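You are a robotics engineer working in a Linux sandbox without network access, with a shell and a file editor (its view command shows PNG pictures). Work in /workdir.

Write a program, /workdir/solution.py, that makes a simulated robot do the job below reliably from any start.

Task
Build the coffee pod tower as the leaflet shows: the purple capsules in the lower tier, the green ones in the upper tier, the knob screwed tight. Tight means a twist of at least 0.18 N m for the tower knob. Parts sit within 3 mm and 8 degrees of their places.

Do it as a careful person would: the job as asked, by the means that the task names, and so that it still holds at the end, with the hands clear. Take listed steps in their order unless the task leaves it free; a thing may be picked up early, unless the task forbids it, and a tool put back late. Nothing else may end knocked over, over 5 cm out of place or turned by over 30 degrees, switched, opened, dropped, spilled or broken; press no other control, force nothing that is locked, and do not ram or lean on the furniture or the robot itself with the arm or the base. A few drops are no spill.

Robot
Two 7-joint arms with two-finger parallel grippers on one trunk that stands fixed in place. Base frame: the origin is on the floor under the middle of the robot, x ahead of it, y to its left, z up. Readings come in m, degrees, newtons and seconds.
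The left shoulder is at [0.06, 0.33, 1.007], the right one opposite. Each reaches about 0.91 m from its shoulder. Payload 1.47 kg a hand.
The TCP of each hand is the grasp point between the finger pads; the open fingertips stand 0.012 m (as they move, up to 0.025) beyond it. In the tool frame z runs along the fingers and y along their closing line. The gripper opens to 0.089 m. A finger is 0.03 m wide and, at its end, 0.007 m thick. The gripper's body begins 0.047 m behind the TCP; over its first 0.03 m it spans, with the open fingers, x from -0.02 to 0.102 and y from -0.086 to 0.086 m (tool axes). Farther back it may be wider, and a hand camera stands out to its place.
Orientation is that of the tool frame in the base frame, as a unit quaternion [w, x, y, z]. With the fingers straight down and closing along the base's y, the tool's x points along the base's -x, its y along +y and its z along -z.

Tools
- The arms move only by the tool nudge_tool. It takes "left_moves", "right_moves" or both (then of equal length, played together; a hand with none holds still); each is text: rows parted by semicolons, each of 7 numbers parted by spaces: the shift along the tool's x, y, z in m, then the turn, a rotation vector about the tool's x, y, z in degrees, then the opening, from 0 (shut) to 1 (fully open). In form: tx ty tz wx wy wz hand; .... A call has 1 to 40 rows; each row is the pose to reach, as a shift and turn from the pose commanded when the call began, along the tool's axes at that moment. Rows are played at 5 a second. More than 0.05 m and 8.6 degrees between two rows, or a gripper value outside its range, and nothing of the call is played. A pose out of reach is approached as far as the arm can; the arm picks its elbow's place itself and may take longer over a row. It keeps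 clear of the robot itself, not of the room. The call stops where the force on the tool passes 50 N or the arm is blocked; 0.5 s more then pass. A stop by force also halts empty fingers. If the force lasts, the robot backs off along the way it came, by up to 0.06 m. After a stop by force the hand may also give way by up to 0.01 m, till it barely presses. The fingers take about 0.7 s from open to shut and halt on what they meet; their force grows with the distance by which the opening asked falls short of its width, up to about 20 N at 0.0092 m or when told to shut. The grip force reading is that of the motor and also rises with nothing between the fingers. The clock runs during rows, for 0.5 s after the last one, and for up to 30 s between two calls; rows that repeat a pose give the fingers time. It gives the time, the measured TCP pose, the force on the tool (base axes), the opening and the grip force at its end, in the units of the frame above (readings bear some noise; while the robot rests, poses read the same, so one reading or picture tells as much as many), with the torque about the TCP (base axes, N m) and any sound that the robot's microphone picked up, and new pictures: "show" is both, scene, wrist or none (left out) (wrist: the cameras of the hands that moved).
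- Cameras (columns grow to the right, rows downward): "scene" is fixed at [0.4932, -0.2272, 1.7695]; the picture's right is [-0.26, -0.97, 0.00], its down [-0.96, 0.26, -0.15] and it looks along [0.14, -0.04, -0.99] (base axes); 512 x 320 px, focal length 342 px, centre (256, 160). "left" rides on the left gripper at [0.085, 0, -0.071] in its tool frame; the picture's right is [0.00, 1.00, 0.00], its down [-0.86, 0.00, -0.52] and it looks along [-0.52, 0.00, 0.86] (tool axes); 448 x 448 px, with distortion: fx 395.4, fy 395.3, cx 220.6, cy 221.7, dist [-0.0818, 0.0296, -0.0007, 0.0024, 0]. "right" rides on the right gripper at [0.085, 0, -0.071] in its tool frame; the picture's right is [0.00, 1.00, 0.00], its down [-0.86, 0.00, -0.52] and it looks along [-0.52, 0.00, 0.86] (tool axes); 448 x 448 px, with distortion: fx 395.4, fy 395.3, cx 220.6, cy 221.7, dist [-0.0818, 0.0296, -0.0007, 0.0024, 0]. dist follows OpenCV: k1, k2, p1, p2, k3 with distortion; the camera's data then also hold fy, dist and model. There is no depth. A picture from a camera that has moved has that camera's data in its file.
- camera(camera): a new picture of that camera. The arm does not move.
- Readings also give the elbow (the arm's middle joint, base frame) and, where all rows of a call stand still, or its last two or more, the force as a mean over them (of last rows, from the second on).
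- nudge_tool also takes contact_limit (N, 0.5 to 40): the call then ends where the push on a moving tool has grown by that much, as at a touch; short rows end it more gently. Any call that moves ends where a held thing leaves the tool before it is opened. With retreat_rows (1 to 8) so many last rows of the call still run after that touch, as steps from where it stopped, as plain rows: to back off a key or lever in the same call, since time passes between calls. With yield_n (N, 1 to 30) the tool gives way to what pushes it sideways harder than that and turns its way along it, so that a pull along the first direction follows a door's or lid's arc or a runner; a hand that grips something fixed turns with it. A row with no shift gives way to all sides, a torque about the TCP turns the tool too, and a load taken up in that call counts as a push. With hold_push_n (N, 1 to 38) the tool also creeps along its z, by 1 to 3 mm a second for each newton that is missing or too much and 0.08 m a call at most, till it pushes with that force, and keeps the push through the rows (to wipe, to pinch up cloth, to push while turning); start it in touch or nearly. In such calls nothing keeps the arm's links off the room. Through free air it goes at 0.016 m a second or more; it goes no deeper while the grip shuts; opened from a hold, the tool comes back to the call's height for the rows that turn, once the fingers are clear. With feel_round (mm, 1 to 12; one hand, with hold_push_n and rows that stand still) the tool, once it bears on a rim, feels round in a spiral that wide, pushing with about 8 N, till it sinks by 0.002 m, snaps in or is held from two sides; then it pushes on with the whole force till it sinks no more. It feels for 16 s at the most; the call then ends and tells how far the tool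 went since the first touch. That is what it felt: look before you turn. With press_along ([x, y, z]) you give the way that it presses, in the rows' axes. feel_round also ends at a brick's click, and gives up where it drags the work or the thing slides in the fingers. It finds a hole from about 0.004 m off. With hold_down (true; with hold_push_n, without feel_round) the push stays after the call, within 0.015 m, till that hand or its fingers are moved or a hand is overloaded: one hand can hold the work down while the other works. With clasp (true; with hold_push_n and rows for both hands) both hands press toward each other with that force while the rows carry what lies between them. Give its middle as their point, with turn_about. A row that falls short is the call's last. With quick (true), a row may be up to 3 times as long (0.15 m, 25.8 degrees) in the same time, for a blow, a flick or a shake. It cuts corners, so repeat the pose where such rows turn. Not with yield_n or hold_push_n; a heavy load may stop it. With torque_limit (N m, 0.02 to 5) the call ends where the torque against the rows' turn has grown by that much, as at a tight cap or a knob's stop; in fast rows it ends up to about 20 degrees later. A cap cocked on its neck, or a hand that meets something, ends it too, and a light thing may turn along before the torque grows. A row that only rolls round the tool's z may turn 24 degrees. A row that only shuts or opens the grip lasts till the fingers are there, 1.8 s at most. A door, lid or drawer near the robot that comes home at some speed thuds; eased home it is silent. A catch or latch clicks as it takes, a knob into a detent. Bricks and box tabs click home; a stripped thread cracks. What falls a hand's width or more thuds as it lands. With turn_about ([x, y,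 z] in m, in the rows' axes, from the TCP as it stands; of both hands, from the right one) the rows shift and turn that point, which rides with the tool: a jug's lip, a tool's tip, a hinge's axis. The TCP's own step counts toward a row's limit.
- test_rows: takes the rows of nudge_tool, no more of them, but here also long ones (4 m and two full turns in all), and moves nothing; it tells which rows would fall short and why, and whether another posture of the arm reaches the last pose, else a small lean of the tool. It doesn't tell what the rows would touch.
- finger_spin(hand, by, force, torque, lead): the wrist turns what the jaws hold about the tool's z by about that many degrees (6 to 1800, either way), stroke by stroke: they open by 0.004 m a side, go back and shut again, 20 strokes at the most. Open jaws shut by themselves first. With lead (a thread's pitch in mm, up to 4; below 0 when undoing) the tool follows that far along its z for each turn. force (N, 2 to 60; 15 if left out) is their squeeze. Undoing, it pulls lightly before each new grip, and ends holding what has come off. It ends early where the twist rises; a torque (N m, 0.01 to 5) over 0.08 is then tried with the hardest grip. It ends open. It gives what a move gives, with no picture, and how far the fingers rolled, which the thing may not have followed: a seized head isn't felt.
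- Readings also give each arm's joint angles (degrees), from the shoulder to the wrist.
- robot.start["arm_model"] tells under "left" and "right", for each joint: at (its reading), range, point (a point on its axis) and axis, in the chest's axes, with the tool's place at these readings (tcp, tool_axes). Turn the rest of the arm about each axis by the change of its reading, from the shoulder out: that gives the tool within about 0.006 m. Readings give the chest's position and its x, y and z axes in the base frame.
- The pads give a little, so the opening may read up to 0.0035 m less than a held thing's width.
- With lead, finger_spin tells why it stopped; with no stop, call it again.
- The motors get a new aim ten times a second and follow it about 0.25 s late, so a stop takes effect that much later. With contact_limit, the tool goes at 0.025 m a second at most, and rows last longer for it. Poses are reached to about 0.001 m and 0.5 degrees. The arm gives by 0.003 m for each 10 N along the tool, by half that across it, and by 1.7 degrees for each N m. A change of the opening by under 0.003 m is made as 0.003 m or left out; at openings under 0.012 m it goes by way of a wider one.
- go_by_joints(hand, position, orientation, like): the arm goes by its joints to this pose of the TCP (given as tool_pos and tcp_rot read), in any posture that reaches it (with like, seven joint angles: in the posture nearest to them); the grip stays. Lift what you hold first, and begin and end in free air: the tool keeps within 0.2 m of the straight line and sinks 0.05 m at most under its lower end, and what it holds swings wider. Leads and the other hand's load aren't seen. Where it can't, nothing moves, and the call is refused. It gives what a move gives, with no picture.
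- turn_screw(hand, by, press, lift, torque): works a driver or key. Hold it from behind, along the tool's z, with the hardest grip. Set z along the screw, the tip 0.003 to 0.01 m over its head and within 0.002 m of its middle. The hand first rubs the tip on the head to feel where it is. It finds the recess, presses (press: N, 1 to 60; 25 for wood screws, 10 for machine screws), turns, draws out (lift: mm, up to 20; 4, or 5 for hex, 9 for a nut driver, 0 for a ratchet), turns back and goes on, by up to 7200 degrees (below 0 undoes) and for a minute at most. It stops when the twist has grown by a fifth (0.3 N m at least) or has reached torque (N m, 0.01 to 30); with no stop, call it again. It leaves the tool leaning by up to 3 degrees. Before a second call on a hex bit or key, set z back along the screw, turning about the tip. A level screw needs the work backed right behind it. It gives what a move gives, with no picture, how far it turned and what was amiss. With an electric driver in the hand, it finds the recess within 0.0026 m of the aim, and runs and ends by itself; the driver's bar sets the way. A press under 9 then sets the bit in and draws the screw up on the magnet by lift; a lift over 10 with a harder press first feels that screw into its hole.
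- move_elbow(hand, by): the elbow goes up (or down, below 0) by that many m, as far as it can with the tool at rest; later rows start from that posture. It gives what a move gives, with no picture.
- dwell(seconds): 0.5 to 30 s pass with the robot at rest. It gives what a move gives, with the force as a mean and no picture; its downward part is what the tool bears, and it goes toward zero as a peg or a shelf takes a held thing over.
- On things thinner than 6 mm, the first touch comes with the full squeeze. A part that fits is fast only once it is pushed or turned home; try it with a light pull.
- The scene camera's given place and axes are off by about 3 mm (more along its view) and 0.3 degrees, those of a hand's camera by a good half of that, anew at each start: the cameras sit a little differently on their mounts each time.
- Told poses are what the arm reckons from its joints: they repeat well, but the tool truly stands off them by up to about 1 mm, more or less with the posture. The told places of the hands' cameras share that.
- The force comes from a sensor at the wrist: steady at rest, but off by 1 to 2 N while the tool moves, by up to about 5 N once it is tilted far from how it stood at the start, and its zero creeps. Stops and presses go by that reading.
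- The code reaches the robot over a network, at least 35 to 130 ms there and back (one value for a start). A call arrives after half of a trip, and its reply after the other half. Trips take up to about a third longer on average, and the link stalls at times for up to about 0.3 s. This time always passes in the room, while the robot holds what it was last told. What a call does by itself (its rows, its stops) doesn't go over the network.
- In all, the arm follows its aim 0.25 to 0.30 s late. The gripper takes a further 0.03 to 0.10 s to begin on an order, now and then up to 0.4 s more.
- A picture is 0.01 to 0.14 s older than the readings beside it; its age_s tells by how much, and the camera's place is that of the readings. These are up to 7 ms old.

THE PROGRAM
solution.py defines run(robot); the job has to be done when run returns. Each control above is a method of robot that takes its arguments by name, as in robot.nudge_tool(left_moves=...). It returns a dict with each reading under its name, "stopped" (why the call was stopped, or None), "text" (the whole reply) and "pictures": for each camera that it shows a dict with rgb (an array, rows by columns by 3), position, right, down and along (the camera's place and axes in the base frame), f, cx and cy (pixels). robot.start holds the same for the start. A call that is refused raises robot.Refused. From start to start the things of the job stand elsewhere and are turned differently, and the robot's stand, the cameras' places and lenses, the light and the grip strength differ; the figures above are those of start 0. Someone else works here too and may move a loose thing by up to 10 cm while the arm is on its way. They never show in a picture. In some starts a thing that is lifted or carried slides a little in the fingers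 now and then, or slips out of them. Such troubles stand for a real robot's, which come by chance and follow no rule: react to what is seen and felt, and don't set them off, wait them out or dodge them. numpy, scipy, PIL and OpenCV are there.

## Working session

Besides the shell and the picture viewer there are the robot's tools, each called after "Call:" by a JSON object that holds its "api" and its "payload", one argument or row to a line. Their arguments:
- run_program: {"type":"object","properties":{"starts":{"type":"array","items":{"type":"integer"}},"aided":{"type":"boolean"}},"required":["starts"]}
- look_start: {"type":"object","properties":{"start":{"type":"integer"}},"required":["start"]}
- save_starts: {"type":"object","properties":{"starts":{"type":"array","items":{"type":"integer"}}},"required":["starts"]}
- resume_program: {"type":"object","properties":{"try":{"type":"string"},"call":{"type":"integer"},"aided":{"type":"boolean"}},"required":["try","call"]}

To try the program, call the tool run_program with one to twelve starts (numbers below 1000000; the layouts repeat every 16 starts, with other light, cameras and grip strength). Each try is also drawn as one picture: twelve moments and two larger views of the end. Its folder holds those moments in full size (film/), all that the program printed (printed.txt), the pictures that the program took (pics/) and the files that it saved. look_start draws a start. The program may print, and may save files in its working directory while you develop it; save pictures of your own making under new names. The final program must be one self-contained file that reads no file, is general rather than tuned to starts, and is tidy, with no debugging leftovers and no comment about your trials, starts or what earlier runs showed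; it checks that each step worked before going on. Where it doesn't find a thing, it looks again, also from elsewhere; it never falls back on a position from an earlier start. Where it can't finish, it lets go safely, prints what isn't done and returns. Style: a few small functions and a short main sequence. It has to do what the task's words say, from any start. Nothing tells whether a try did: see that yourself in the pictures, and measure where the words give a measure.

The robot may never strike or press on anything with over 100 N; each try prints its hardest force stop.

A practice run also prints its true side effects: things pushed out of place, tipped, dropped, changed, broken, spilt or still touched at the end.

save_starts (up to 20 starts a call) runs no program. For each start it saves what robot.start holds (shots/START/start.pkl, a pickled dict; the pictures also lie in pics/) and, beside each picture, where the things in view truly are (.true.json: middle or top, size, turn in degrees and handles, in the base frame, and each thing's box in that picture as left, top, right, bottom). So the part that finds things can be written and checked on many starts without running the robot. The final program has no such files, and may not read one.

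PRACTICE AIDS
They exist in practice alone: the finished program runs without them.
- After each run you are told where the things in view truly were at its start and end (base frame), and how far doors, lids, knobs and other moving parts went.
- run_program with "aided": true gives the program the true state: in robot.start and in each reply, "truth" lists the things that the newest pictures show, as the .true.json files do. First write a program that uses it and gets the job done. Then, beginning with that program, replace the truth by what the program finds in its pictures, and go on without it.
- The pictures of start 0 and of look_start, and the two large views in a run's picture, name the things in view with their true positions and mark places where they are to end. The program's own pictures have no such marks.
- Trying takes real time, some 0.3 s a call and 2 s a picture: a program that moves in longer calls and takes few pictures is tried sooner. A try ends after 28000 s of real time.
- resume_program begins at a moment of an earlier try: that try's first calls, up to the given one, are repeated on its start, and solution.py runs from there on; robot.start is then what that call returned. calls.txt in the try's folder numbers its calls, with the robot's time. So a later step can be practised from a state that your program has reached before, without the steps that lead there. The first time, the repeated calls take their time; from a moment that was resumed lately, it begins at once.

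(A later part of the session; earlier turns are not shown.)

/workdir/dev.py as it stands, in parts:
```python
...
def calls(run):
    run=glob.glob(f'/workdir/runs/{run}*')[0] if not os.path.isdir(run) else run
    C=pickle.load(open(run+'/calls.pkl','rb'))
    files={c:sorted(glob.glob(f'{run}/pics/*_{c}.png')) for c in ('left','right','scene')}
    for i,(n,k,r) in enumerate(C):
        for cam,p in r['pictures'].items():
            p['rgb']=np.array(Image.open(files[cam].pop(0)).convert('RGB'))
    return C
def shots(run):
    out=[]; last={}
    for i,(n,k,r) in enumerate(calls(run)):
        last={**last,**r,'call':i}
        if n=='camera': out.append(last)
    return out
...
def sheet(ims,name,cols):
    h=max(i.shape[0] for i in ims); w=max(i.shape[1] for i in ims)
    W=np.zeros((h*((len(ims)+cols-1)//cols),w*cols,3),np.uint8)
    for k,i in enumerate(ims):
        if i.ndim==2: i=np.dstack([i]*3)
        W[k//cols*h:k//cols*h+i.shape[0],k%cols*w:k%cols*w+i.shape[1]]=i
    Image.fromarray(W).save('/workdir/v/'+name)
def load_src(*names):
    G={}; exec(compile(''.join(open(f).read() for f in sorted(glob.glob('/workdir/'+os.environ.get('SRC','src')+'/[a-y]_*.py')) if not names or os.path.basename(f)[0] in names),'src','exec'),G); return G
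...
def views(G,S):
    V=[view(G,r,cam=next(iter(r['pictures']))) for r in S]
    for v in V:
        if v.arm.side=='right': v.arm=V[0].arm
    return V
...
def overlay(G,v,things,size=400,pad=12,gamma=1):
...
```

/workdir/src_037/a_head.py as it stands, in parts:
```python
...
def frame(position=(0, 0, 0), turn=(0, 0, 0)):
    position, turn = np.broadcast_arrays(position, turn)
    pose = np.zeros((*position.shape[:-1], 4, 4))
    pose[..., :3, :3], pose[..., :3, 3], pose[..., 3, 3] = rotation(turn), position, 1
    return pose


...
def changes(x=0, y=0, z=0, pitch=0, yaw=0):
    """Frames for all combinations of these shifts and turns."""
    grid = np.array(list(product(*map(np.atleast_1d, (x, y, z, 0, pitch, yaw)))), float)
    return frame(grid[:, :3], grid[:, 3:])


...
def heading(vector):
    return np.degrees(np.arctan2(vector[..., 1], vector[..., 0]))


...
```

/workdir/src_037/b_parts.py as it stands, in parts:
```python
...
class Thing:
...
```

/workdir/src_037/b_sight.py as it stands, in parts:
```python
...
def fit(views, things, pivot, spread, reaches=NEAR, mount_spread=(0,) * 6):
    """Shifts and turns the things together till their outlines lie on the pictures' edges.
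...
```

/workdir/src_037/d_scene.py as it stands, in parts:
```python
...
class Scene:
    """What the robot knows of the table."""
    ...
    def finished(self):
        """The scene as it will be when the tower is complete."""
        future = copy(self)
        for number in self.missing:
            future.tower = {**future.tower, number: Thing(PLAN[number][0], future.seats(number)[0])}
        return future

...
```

```bash
cd /workdir && for s in 404 408; do echo == $s; grep -n -B14 -A3 "FAILED" runs/037_start$s/log.txt | cut -c1-220; done
```

```text
== 404
365-#255 nudge 4 5 t 468.5 [0.5367, -0.0915, 0.799] [-105, -41, 116, 122, 90, 63, 57] ey -0.1388 F 0.4 w 0.03 
366-#256 nudge 4 1.5 t 470.1 [0.5375, -0.0915, 0.7883] [-106, -43, 118, 122, 92, 63, 56] ey -0.1351 F 0.8 w 0.03 ["stopped in row 4 (right hand): the force on the tool changed by as much as was asked; the commanded pose 
367-#257 nudge 1 t 471.2 [0.5369, -0.0905, 0.7882] [-106, -43, 118, 122, 92, 63, 56] ey -0.1351 F 0.5 w 0.0436 
368-#258 nudge 1 t 472.0 [0.5368, -0.0909, 0.8225] [-103, -39, 113, 122, 87, 63, 60] ey -0.1461 F 0.3 w 0.0436 
369-#259 nudge 4 t 473.4 [0.5363, -0.092, 0.9405] [-88, -28, 95, 120, 71, 66, 73] ey -0.186 F 0.3 w 0.0436 
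370-#260 nudge 6 t 476.1 [0.5403, -0.077, 0.94] [-91, -47, 97, 99, 48, 79, 97] ey -0.1129 F -0.2 w 0.0436 
371-#261 move_ right 0.028 t 477.1 [0.5403, -0.0772, 0.9399] [-93, -39, 104, 100, 39, 74, 102] ey -0.1402 F -0.3 w 0.0436 
372-#262 nudge 4 t 478.5 [0.5404, -0.0784, 0.8405] [-97, -45, 113, 107, 47, 62, 97] ey -0.1161 F -0.1 w 0.0436 
373-#263 camera right
374-  pick look knob [ 0.5404 -0.0775  0.74  ] shift [0.4433 0.4614] 0.78
375-#264 nudge 2 t 480.2 [0.5411, -0.0773, 0.8397] [-97, -46, 112, 106, 48, 63, 101] ey -0.1139 F -0.3 w 0.0436 
376-  grasp [   0.5404   -0.0775    0.79   -104.1724    0.    ]
377-#265 nudge 13 3 t 483.5 [0.5401, -0.0777, 0.7905] [-99, -50, 117, 108, 53, 58, 99] ey -0.101 F -0.2 w 0.0436 
378-#266 nudge 1 t 484.7 [0.54, -0.0776, 0.7905] [-99, -50, 117, 108, 53, 58, 99] ey -0.1 F -0.1 w 0.0176 
379:FAILED the fingers missed the knob
380-#267 nudge 1 t 485.7 [0.5407, -0.0778, 0.8255] [-97, -47, 113, 107, 50, 62, 100] ey -0.109 F -0.5 w 0.0176 
381-#268 nudge 4 t 487.1 [0.5407, -0.0774, 0.9398] [-93, -39, 104, 100, 40, 74, 106] ey -0.1389 F -0.4 w 0.0176 
382-#269 nudge 18 t 491.4 [0.4002, -0.2594, 1.0807] [-40, -35, 37, 122, 20, 87, -9] ey -0.2207 F -0.3 w 0.0176 
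== 408
170-#123 camera right
171-  tower shift [-0.1518 -0.3234] -0.3 0.76
172-  seated [-0.0785 -0.3765] -0.3 0.86
173-STEP spacer
174-#124 nudge 5 t 239.1 [0.5074, -0.1477, 0.9392] [-86, -17, 103, 116, 18, 62, -64] ey -0.2308 F 0.2 w 0.0356 
175-#125 move_ right -0.035 t 240.3 [0.5081, -0.148, 0.9398] [-82, -32, 92, 114, 35, 69, -76] ey -0.165 F 0.2 w 0.0356 
176-#126 nudge 2 t 241.3 [0.4744, -0.1459, 0.94] [-69, -32, 83, 121, 35, 67, -76] ey -0.1709 F 0.1 w 0.0356 
177-#127 nudge 4 t 242.8 [0.4748, -0.1467, 0.837] [-82, -35, 102, 128, 44, 54, -80] ey -0.149 F -0.1 w 0.0356 
178-#128 camera right
179-  pick look spacer [ 0.4744 -0.1468  0.74  ] shift [-0.3681 -0.4937] 0.79
180-#129 nudge 2 t 245.0 [0.4739, -0.1467, 0.837] [-82, -35, 101, 128, 44, 54, -78] ey -0.147 F 0.1 w 0.0356 
181-  grasp [ 0.4744 -0.1468  0.787  69.8355  0.    ]
182-#130 nudge 13 3 t 248.2 [0.4743, -0.147, 0.7866] [-89, -39, 111, 128, 51, 48, -82] ey -0.1318 F 0.1 w 0.0356 
183-#131 nudge 1 t 249.3 [0.4744, -0.147, 0.7867] [-89, -39, 111, 128, 51, 48, -82] ey -0.1318 F 0.1 w 0.0096 
184:FAILED the fingers missed the spacer
185-#132 nudge 1 t 250.1 [0.4737, -0.1465, 0.8213] [-83, -36, 104, 128, 46, 51, -78] ey -0.143 F -0.5 w 0.0096 
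186-#133 nudge 4 t 251.6 [0.4742, -0.1469, 0.9411] [-69, -32, 82, 121, 35, 68, -72] ey -0.1709 F 0.1 w 0.0096 
187-#134 nudge 10 t 254.2 [0.4258, -0.255, 1.08] [-70, -47, 53, 116, 36, 96, -24] ey -0.133 F 0.1 w 0.0096 
```

```bash
cd /workdir && cat src/b_sight.py; cat mp.py pv.py
```

```text
# ---------------------------------------------------------------- seeing

CELL = 0.002
MAP_CORNER, MAP_SHAPE = np.array([0.1, -0.8]), (550, 750)
MAP_PLACES = MAP_CORNER + np.stack(np.indices(MAP_SHAPE), -1) * CELL
NEAR, FAR = (10, 7, 5, 3, 3), (24, 24, 16, 16, 10, 7, 5, 3, 3)  # how many pixels off a fit looks for edges, round by round


def cells(points):
    """Places on the table map, as (column, row)."""
    return ((points[..., :2] - MAP_CORNER) / CELL)[..., ::-1]


def paint(canvas, pixels, value):
    hull = cv2.convexHull(np.round(pixels * 16).astype(np.int32))
    return cv2.fillConvexPoly(canvas, hull, float(value), shift=4)


class View:
    """A new picture from a hand's camera, freed of distortion."""

    def __init__(self, arm):
        picture = arm.robot.camera(camera=arm.side)["pictures"][arm.side]
        self.arm, self.tool, self.gap = arm, arm.tool, arm.width / 2
        self.told = np.eye(4)
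        self.told[:3] = np.array([picture[key] for key in ("right", "down", "along", "position")]).T
        self.lens = np.array([[picture["f"], 0, picture["cx"]], [0, picture["fy"], picture["cy"]], [0, 0, 1]])
        rgb = cv2.undistort(picture["rgb"].astype(np.float32), self.lens, np.array(picture["dist"]))
        self.rgb = cv2.GaussianBlur(rgb, (0, 0), 0.8)
        self.free = np.ones(rgb.shape[:2], np.uint8)
        for corners in hand_boxes(arm.width)[:6]:
            paint(self.free, self.project(moved(self.tool, corners)), 0)
        self.free = cv2.erode(self.free, np.ones((7, 7)), borderValue=0)
        self.hidden = []

    @property
    def camera(self):
        return self.told @ self.arm.mount

    def project(self, points, motion=np.eye(4), slip=np.eye(4)):
        pixels = moved(np.linalg.inv(self.camera @ slip) @ motion, points) @ self.lens.T
        return pixels[..., :2] / np.maximum(pixels[..., 2:], 0.01)

    def layer(self, colour):
        red, green, blue = np.log(self.rgb + 25).transpose(2, 0, 1)
        if colour in ("red", "grey"):
            light = red if colour == "red" else green
            return light - np.median(light[self.free > 0])
        tints = {"purple": np.minimum(red, blue) - green, "green": green - np.maximum(red, blue),
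                 "brown": np.minimum(red - green, (red - blue) / 2), "blue": (blue - red) / 2}
        return np.clip(tints[colour], 0, 0.25) * 3


def table_map(views, colour, level):
    """The mean of the views' layers, laid on a level plane; and where any of them shows it."""
    total, count = np.zeros((2, *MAP_SHAPE), np.float32)
    plane = np.array([[0, CELL, MAP_CORNER[0]], [CELL, 0, MAP_CORNER[1]], [0, 0, TABLE + level], [0, 0, 1]])
    for view in views:
        warp = view.lens @ (np.linalg.inv(view.camera) @ plane)[:3]
        seen = cv2.warpPerspective(np.dstack([view.layer(colour) * view.free, view.free]), warp, MAP_SHAPE[::-1],
                                   flags=cv2.INTER_LINEAR | cv2.WARP_INVERSE_MAP)
        total += seen[..., 0]
        count += seen[..., 1]
    return total / np.maximum(count, 1), count > 0


def back_to_front(view, things):
    """The solids of things with a common axis, in the order in which they hide each other."""
    axis = things[0].pose[:3, 2]
    solids = sorted((solid for thing in things for solid in thing.solids), key=lambda s: round((s[1] @ axis).mean(), 6))
    return solids if (view.camera[:3, 3] - solids[-1][1][0]) @ axis > 0 else solids[::-1]


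def outline(view, solids):
    """Points on the visible edges of the solids, with their normals in the picture and their colour steps."""
    edges, hulls = [], []
    for index, (tone, corners) in enumerate(solids + view.hidden):
        pixels = view.project(corners)
        first = cv2.convexHull(pixels.astype(np.float32), returnPoints=False)[:, 0]
        second = np.roll(first, -1)
        sides = pixels[second] - pixels[first]
        normals = unit(sides[:, ::-1] * (1, -1))
        hulls.append((index, tone, pixels[first], normals))
        if index < len(solids):
            ends = np.r_[0, np.cumsum(np.linalg.norm(sides, axis=1))]
            side, share = np.divmod(np.interp(np.arange(1, ends[-1], max(3, ends[-1] / 150)), ends, range(len(ends))), 1)
            side = side.astype(int)
            points = corners[first[side]] + (corners[second[side]] - corners[first[side]]) * share[:, None]
            edges.append((points, normals[side], np.full(len(side), index), np.full(len(side), tone, "U8")))
    points, normals, owners, tones = map(np.concatenate, zip(*edges))
    pixels = view.project(points)
    inside = ((pixels > 6) & (pixels < np.array(view.free.shape[::-1]) - 7)).all(axis=1)
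    between = abs(moved(np.linalg.inv(view.tool), points)[:, 1]) < view.gap + 0.002
    keep = inside & (between | (view.free[tuple((pixels * inside[:, None]).astype(int).T[::-1])] > 0))
    for index, tone, corners, outward in hulls:
        depth = (pixels @ outward.T - (corners * outward).sum(axis=1)).max(axis=1)
        keep &= (depth > 0.7) | (owners == index) | ((owners > index) & (tones != tone))
    return points[keep], normals[keep], np.array([STEPS[tone] for tone in tones[keep]]).reshape(-1, 3)


def find_edges(view, pixels, normals, steps, reach):
    """How far along each normal the picture has such an edge, and how strong that is."""
    offsets = np.arange(-reach - 1, reach + 1.1, 0.5)
    places = (pixels[:, None] + normals[:, None] * offsets[:, None]).astype(np.float32)
    profile = cv2.remap(view.rgb, places, None, cv2.INTER_LINEAR, borderMode=cv2.BORDER_REPLICATE)
    change, offsets = (profile[:, :-4] - profile[:, 4:]) / 2, offsets[2:-2]
    strength = np.where(steps.any(axis=1)[:, None], (change * steps[:, None]).sum(-1), np.linalg.norm(change, axis=-1))
    peaks = (strength >= np.roll(strength, 1, 1)) & (strength >= np.roll(strength, -1, 1)) & (abs(offsets) < reach)
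    best = (peaks * np.sqrt(np.maximum(strength, 0)) * (1 - 0.6 * (offsets / reach) ** 2)).argmax(axis=1)
    before, peak, after = (strength[np.arange(len(best)), (best + k) % len(offsets)] for k in (-1, 0, 1))
    shift = 0.25 * (after - before) / np.maximum(2 * peak - before - after, 1e-3)
    return offsets[best] + np.clip(shift, -0.25, 0.25), np.clip(peak / 3 - 0.5, 0, 1) * (best > 0)


def fit(views, things, pivot, spread, reaches=NEAR, mount_spread=(0,) * 6):
    """Shifts and turns the things together till their outlines lie on the pictures' edges.

    spread is the expected error along and about the pivot's axes. With mount_spread, the camera's
    place on its hand is corrected too.
    """
    spread, change = np.r_[spread, mount_spread], np.zeros(12)
    scenes = [(view, back_to_front(view, things)) for view in views]
    for reach in reaches:
        trials = (change + np.vstack([np.zeros(12), np.eye(12) / 100])) * spread
        nudges = frame(trials[:, 6:9], trials[:, 9:])
        motions = pivot @ frame(trials[:, :3], trials[:, 3:6]) @ np.linalg.inv(pivot)
        found = [(np.zeros((1, 12)), [0], [0])]
        for view, solids in scenes:
            seen_as = view.camera @ np.linalg.inv(view.camera @ nudges[0]) @ motions[0]
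            points, normals, steps = outline(view, [(tone, moved(seen_as, corners)) for tone, corners in solids])
            if len(points) > 10:
                pixels = view.project(moved(np.linalg.inv(seen_as), points), motions, nudges)
                found.append((((pixels[1:] - pixels[0]) * normals).sum(-1).T * 100,
                              *find_edges(view, pixels[0], normals, steps, reach)))
        slopes, misses, weights = map(np.concatenate, zip(*found))
        step = np.zeros(12)
        for _ in range(4):
            left = misses - slopes @ step
            weighted = slopes.T * weights / (1 + (3 * left / reach) ** 2) ** 2 * min(1, 100 / len(weights))
            step = np.linalg.solve(weighted @ slopes + np.eye(12), weighted @ misses - change)
        change += step
    change *= spread
    views[0].arm.mount = views[0].arm.mount @ frame(change[6:9], change[9:])
    motion = pivot @ frame(change[:3], change[3:6]) @ np.linalg.inv(pivot)
    support = (weights * np.exp(-(left / 1.5) ** 2)).sum() / max(len(weights), 40)
    return [Thing(thing.kind, motion @ thing.pose, support) for thing in things]


def search(views, things, pivot, starts, spread=(0.01, 0.01, 0, 0, 0, 20), enough=1.0, **options):
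    """The best fit of the things, begun from each of these changes about the pivot till one is good enough."""
    fits = []
    for start in pivot @ starts:
        guess = [Thing(thing.kind, start @ np.linalg.inv(pivot) @ thing.pose) for thing in things]
        fits.append(fit(views, guess, start, spread, **options))
        if fits[-1][0].support > enough:
            break
    return max(fits, key=lambda fitted: fitted[0].support)


def candidates(views, kind, allowed=True):
    """The places, with a turn, where the table map looks most like the kind's pattern."""
    layer, seen = table_map(views, kind.colour, kind.level)
    layer += 0.04 * (-1.0) ** np.add.outer(*map(np.arange, MAP_SHAPE)).astype(np.float32)
    scores = []
    for turn in kind.turns:
        shapes = [(value, (corners @ rotation(turn * UP).T)[:, 1::-1] / CELL) for value, corners in kind.pattern]
        half = int(abs(shapes[0][1]).max()) + 1
        pattern, mask = np.zeros((2, 2 * half + 1, 2 * half + 1), np.float32)
        for value, pixels in shapes:
            paint(pattern, pixels + half, value)
            paint(mask, pixels + half, 1)
        mask /= mask.sum()
        pattern = (pattern - (pattern * mask).sum()) * mask
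        variance = cv2.filter2D(layer ** 2, -1, mask) - cv2.filter2D(layer, -1, mask) ** 2
        scores.append(cv2.filter2D(layer, -1, pattern) / np.sqrt(variance * (pattern ** 2 / (mask + 1e-9)).sum()) * seen)
    score = np.max(scores, axis=0) * allowed
    peaks = np.argwhere((score == ndimage.maximum_filter(score, 21)) & (score > 0.3))
    peaks = sorted(map(tuple, peaks), key=lambda peak: -score[peak])
    return [(score[peak], frame((*MAP_PLACES[peak], TABLE), UP * kind.turns[np.argmax([each[peak] for each in scores])]))
            for peak in peaks]

import sys,glob,numpy as np,cv2
from PIL import Image
from dev import sheet
run,nums=sys.argv[1],[int(a) for a in sys.argv[2:]]
ims=[]
for n in nums:
    f=glob.glob(f'runs/{run}/pics/{n:03d}_*.png')[0]
    im=np.array(Image.open(f).convert('RGB')).copy(); cv2.putText(im,str(n),(5,20),0,0.7,(255,255,0),2); ims.append(im)
sheet(ims,'m.png',min(4,len(ims)) if len(ims)!=6 else 3)
# views from a run's saved pictures alone
from dev import *
import json
def pview(G,run,n,w=0.089,arm=None):
    f=glob.glob(f'/workdir/runs/{run}/pics/{n:03d}_*.png')[0]; side='left' if 'left' in f else 'right'
    p=json.load(open(f[:-3]+'json')); p['rgb']=np.array(Image.open(f).convert('RGB'))
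    cam=np.eye(4); cam[:3]=np.array([p[k] for k in('right','down','along','position')]).T
    p0=START['pictures'][side]; c0=np.eye(4); c0[:3]=np.array([p0[k] for k in('right','down','along','position')]).T
    A0=G['Arm'](types.SimpleNamespace(start=START),side)
    tool=cam@np.linalg.inv(c0)@A0.tool
    A=types.SimpleNamespace(robot=types.SimpleNamespace(camera=lambda camera:{'pictures':{side:p}}),side=side,tool=tool,width=w,mount=np.eye(4))
    v=G['View'](A)
    if arm is not None: v.arm=arm
    return v
def pviews(G,run,ns,w=0.089,arm=None):
    V=[]
    for n in ns: V.append(pview(G,run,n,w,arm or (V[0].arm if V else None)))
    return V
```

```bash
cd /workdir && grep -n "camera" runs/037_start401/log.txt | awk -F'#' '{print NR": "$2}' | tr '\n' ' ' | sed 's/ camera right//g'; echo; ls runs/037_start401/pics | head -4;  grep -n "camera" runs/037_start404/log.txt | awk -F'#' '{print NR": "$2}' | tr '\n' ' ' | sed 's/ camera right//g'
```

```text
1: 10 2: 14 3: 18 4: 21 5: 23 6: 25 7: 31 8: 33 9: 35 10: 38 11: 43 12: 48 13: 57 14: 60 15: 66 16: 74 17: 77 18: 83 19: 90 20: 93 21: 98 22: 105 23: 110 24: 116 25: 123 26: 126 27: 131 28: 140 29: 143 30: 148 31: 158 32: 161 33: 168 34: 176 35: 180 36: 185 37: 193 38: 198 39: 204 40: 212 41: 216 42: 236 43: 238 44: 243 45: 245 46: 248 47: 250 48: 258 49: 260 50: 262 51: 264 52: 268 53: 287 54: 294 55: 303 56: 310 57: 317 58: 322 59: 329 60: 342 61: 347 62: 361 63: 419 64: 421 65: 423 66: 426 67: 442 68: 444 69: 449 70: 452 71: 454 72: 458 73: 464 74: 466 75: 468 76: 471 77: 485 78: 489 79: 493 80: 496 81: 498 82: 500 83: 506 84: 508 85: 510 86: 513 87: 529 88: 531 89: 536 90: 538 91: 541 92: 543 93: 551 94: 553 95: 555 96: 557 97: 577 98: 579 99: 581 100: 584 
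000_left.json
000_left.png
000_right.json
000_right.png
1: 7 2: 9 3: 14 4: 17 5: 19 6: 21 7: 28 8: 30 9: 32 10: 35 11: 44 12: 49 13: 56 14: 63 15: 69 16: 76 17: 79 18: 84 19: 92 20: 100 21: 105 22: 112 23: 116 24: 121 25: 128 26: 131 27: 137 28: 146 29: 149 30: 154 31: 165 32: 168 33: 176 34: 185 35: 188 36: 193 37: 201 38: 206 39: 212 40: 219 41: 223 42: 230 43: 238 44: 245 45: 252 46: 263 47: 278 48: 280 49: 285 50: 287 51: 290 52: 292 53: 301 54: 304 55: 306 56: 309 57: 314 58: 341 59: 358 60: 365 61: 376 62: 381 63: 396 64: 451 65: 453 66: 455 67: 458 
```

```bash
cd /workdir && ls runs/037_start401/pics | sed -n 5,12p | tr '\n' ' '; python3 mp.py 037_start401 63 64 65 66 73 74 75 76 && cp v/m.png v/m401.png && python3 mp.py 037_start404 45 46 51 52 57 58 59 60
```

```text
000_scene.json 000_scene.png 013_right.json 013_right.png 018_right.json 018_right.png 023_right.json 023_right.png Traceback (most recent call last):
  File "/workdir/mp.py", line 7, in <module>
    f=glob.glob(f'runs/{run}/pics/{n:03d}_*.png')[0]
      ~~~~~~~~~~~~~~~~~~~~~~~~~~~~~~~~~~~~~~~~~~~^^^
IndexError: list index out of range
```

View /workdir/v/m401.png

```text
The path /workdir/v/m401.png does not exist. Please provide a valid path.
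```

View /workdir/v/m.png

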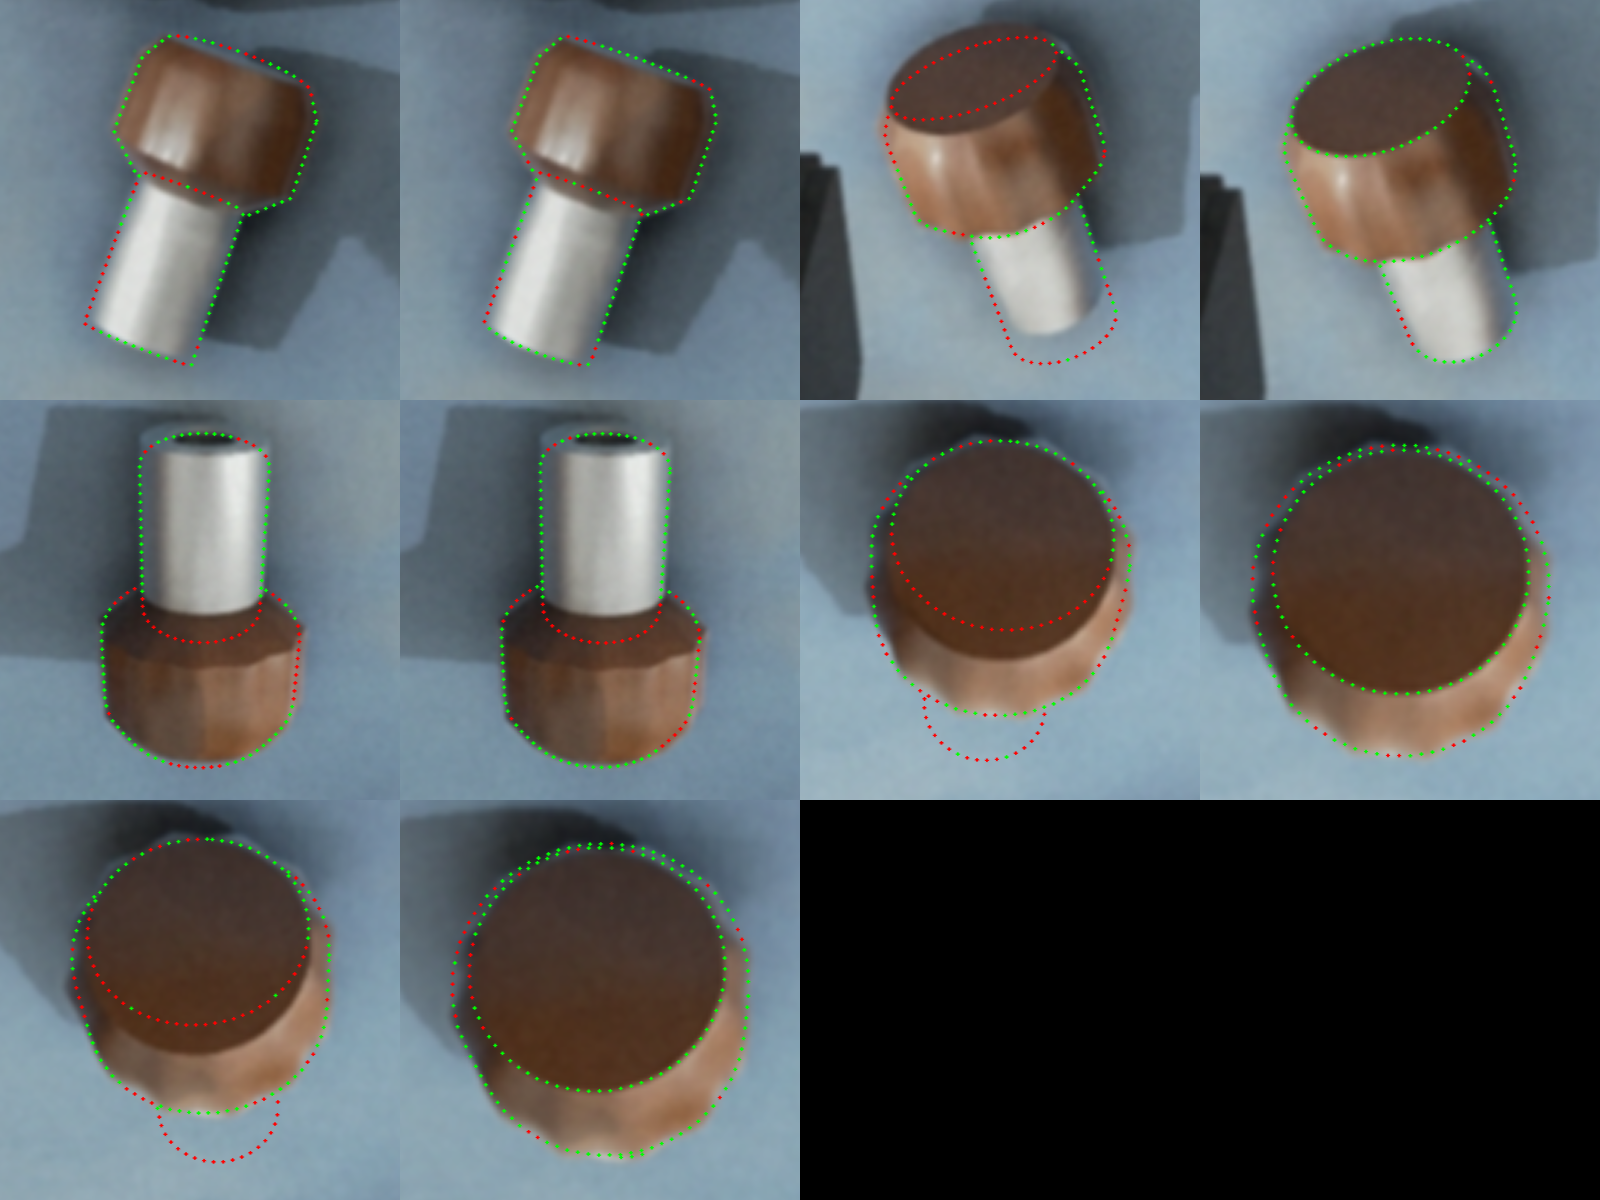

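```bash
cd /workdir && cat > mq.py <<'E'
# sheet of a run's pictures by their order (1-based)
import sys,glob,numpy as np,cv2
from PIL import Image
from dev import sheet
run,nums=sys.argv[1],[int(a) for a in sys.argv[2:]]
F=sorted(glob.glob(f'runs/{run}/pics/*_right.png')); ims=[]
for n in nums:
    im=np.array(Image.open(F[n]).convert('RGB')).copy(); cv2.putText(im,str(n),(5,20),0,0.7,(255,255,0),2); ims.append(im)
sheet(ims,'m.png',min(4,len(ims)) if len(ims)!=6 else 3)
E
python3 mq.py 037_start401 63 64 65 66 73 74 75 76 && cp v/m.png v/m401.png && python3 mq.py 037_start404 45 46 51 52 57 58 59 60
```

```text
(no output)
```

View /workdir/v/m401.png

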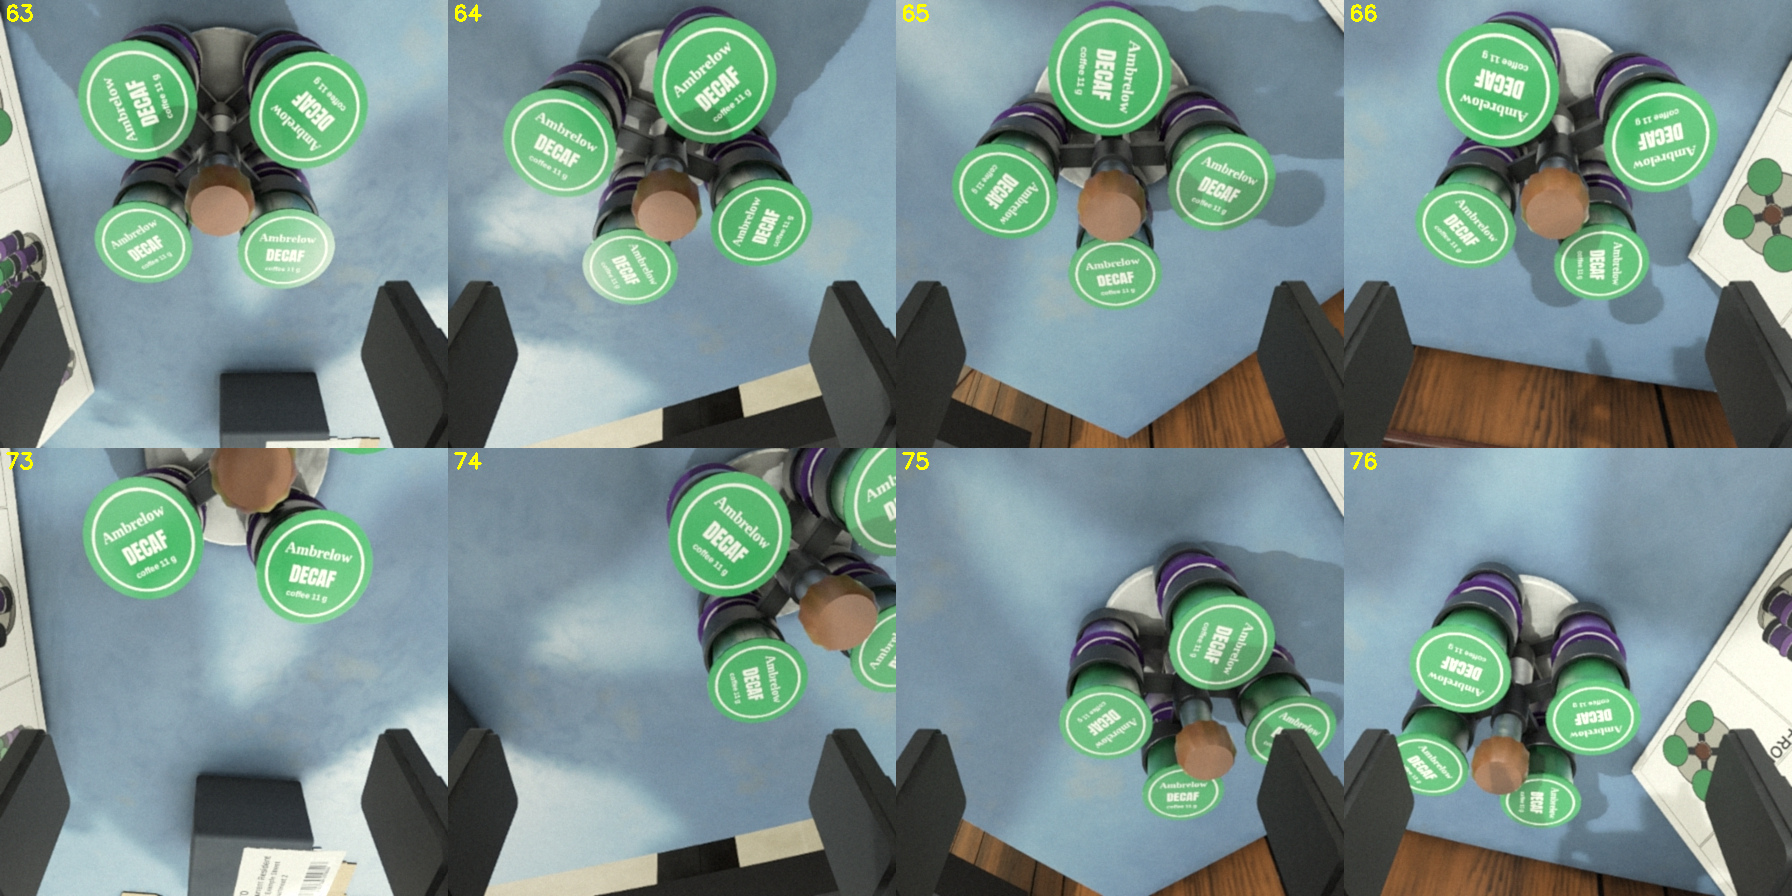

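View /workdir/v/m.png

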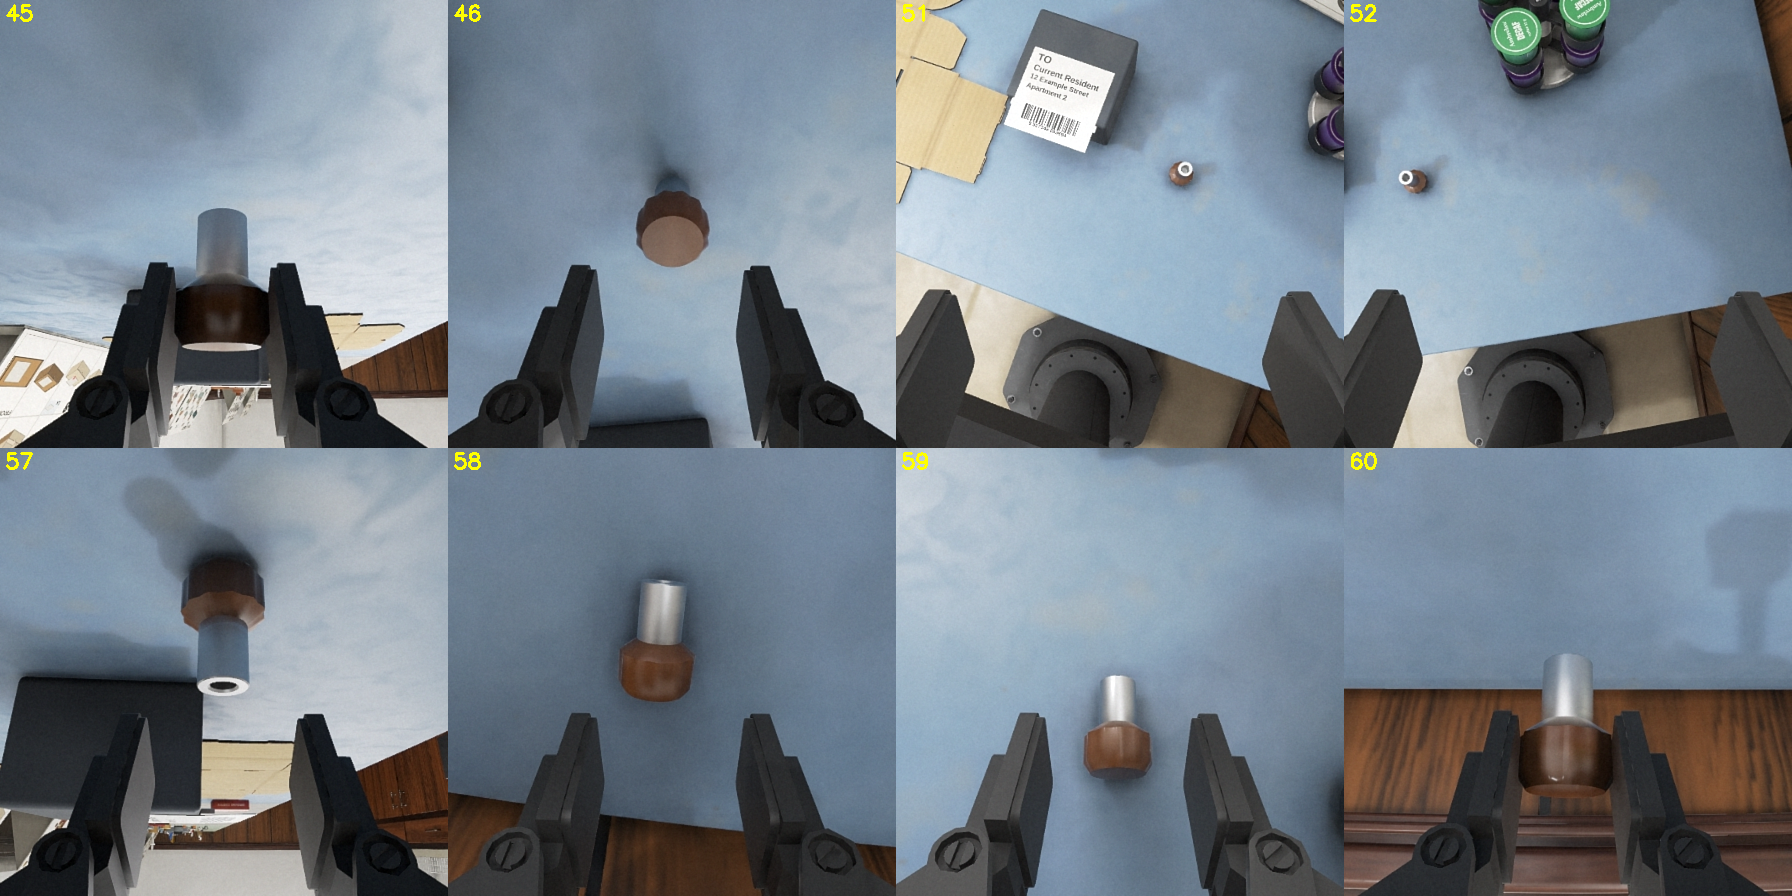

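```bash
cd /workdir && cat > t401.py <<'E'
from dev import *
import sys,re
G=load_src(); G['log']=lambda *a:None; g=types.SimpleNamespace(**G)
run='037_start401'; S=shots(run); V=views(G,S[:10]+S[62:66]); A=V[0].arm
A.mount=g.frame(np.array([0.7518,2.184,1.03])/1000)
b=g.Thing(g.BASE,g.frame((0.6502,-0.2391,0.74),g.UP*-4.35))
A.mount=np.eye(4)
for _ in range(2): b,=g.fit(V[:10],[b],b.pose,(0.01,0.01,0,0,0,0),mount_spread=g.MOUNT_SPREAD)
print(A.mount[:3,3],b.pose[:3,3])
sc=g.Scene(); sc.tower={0:b}; T=sc.finished().tower
W=V[10:]
for st in g.changes(y=(0,0.073)):
    guess=[g.Thing(t.kind,st@t.pose) for t in T.values()]
    P=g.fit(W,guess,st@b.pose,(0.005,0.005,0,0,0,2),g.FAR); print((P[0].pose-b.pose)[:2,3],g.heading(P[0].pose[:3,0]),P[0].support)
    if st[1,3]==0: P0=P
sheet([overlay(G,v,P0,520) for v in W[:3]]+[overlay(G,v,P,520) for v in W[:3]],'m.png',3)
E
python3 t401.py
```

```text
[0.0008 0.0022 0.0011] [ 0.6502 -0.2391  0.74  ]
[-0.0002  0.0013] -4.058351850077069 0.4467934923104269
[0.0049 0.075 ] -3.9248627735437878 0.44435815239781223
```

View /workdir/v/m.png

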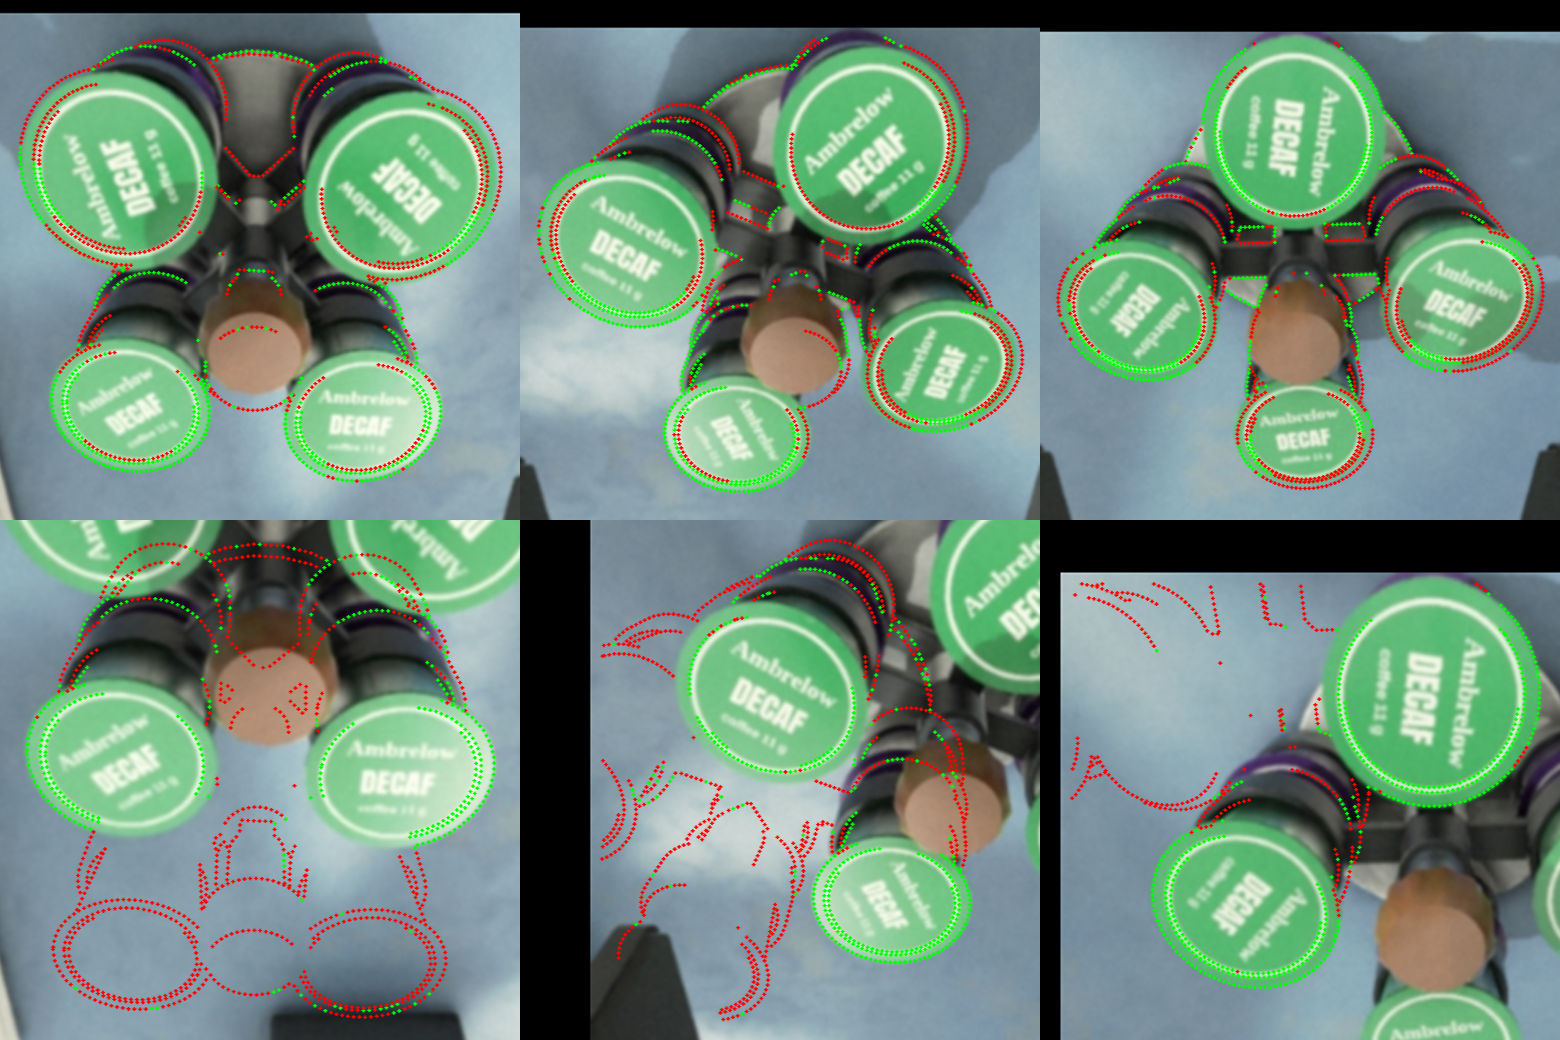

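```bash
cd /workdir && cat off.py | head -40
```

```text
import pickle,glob,sys,numpy as np
np.set_printoptions(precision=1,suppress=True,linewidth=200)
for d in sorted(sum((glob.glob('/workdir/runs/'+a) for a in sys.argv[1:]),[])):
    C=pickle.load(open(d+'/calls.pkl','rb'))
    last=max((i for i,(n,k,r) in enumerate(C) if 'torque_limit' in k),default=None)
    if last is None: continue
    T={}
    for n,k,r in C[last+2:]:
        for t in r.get('truth',[]):
            c=np.array(t['centre']); T[(t['name'],*np.round(c/0.02).astype(int))]=t
    T=list(T.values())
    b=[t for t in T if t['name']=='pod tower base']
    if not b: print(d[-12:],'no base',[t['name'] for t in T]); continue
    b=b[0]; bc=np.array(b['centre']); tiers=sorted([t for t in T if t['name']=='pod tier'],key=lambda t:t['centre'][2])
    def off(t,ref):
        v=np.array(t['centre'])[:2]-np.array(ref['centre'])[:2]; a=np.radians(ref['yaw']+45+np.arange(4)*90)
        return np.linalg.norm(v-0.0527*np.c_[np.cos(a),np.sin(a)],axis=1).min()*1000
    caps=[t for t in T if 'capsule' in t['name']]
    print(d[-12:],'vs base',np.array([off(t,b) for t in caps]),'vs tier',np.array([off(t,tiers[-1 if 'green' in t['name'] else 0]) for t in caps]),'tier yaw',[round((t['yaw']-b['yaw']+45)%90-45,1) for t in tiers])
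print(b)
```

```bash
cd /workdir && cat > rp.py <<'E'
# replay of a recorded run with the same source; records every see_tower call for later study
from dev import *
import sys,copy
class Replay:
    class Refused(Exception): pass
    def __init__(s,C): s.C=C; s.start=C[0][2]; s.i=0
    def __getattr__(s,name):
        def f(**k):
            s.i+=1; n,kk,r=s.C[s.i]
            assert n==name,(s.i,n,name)
            return r
        return f
def record(run):
    G=load_src(); G['log']=lambda *a:None; G['print']=lambda *a:None
    R=Replay(calls(run)); out=[]; st=G['see_tower']
    def spy(views,tower,starts=G['NUDGED']):
        idx=[v.idx for v in views]; hid=[v.hidden for v in views]
        rec=dict(idx=idx,hidden=hid,w=[v.gap*2 for v in views],tools=[v.tool for v in views],mount=views[0].arm.mount.copy(),tower={k:t.pose.copy() for k,t in tower.items()},far=len(starts)>50)
        out.append(rec); r=st(views,tower,starts); rec['res']=r[0].pose.copy(); rec['sup']=r[0].support; return r
    init=G['View'].__init__
    def vinit(s,arm): init(s,arm); s.idx=R.i
    G['View'].__init__=vinit; G['see_tower']=spy
    try: G['run'](R)
    except AssertionError as e: print('diverged',e)
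    pickle.dump(out,open(f'/workdir/v/st_{run}.pkl','wb')); print(run,len(out),flush=True)
if __name__=='__main__':
    for run in sys.argv[1:]: record(run)
E
export OMP_NUM_THREADS=1; (SRC=src_037 python3 rp.py 037_start40{0,2,3,4} > /tmp/r1.txt 2>&1 &); SRC=src_037 timeout 570 python3 rp.py 037_start40{5,6,7,8} > /tmp/r2.txt 2>&1; cat /tmp/r1.txt /tmp/r2.txt
```

```text
037_start400 26
037_start402 26
037_start403 25
037_start405 26
037_start406 26
037_start407 25
037_start408 26
```

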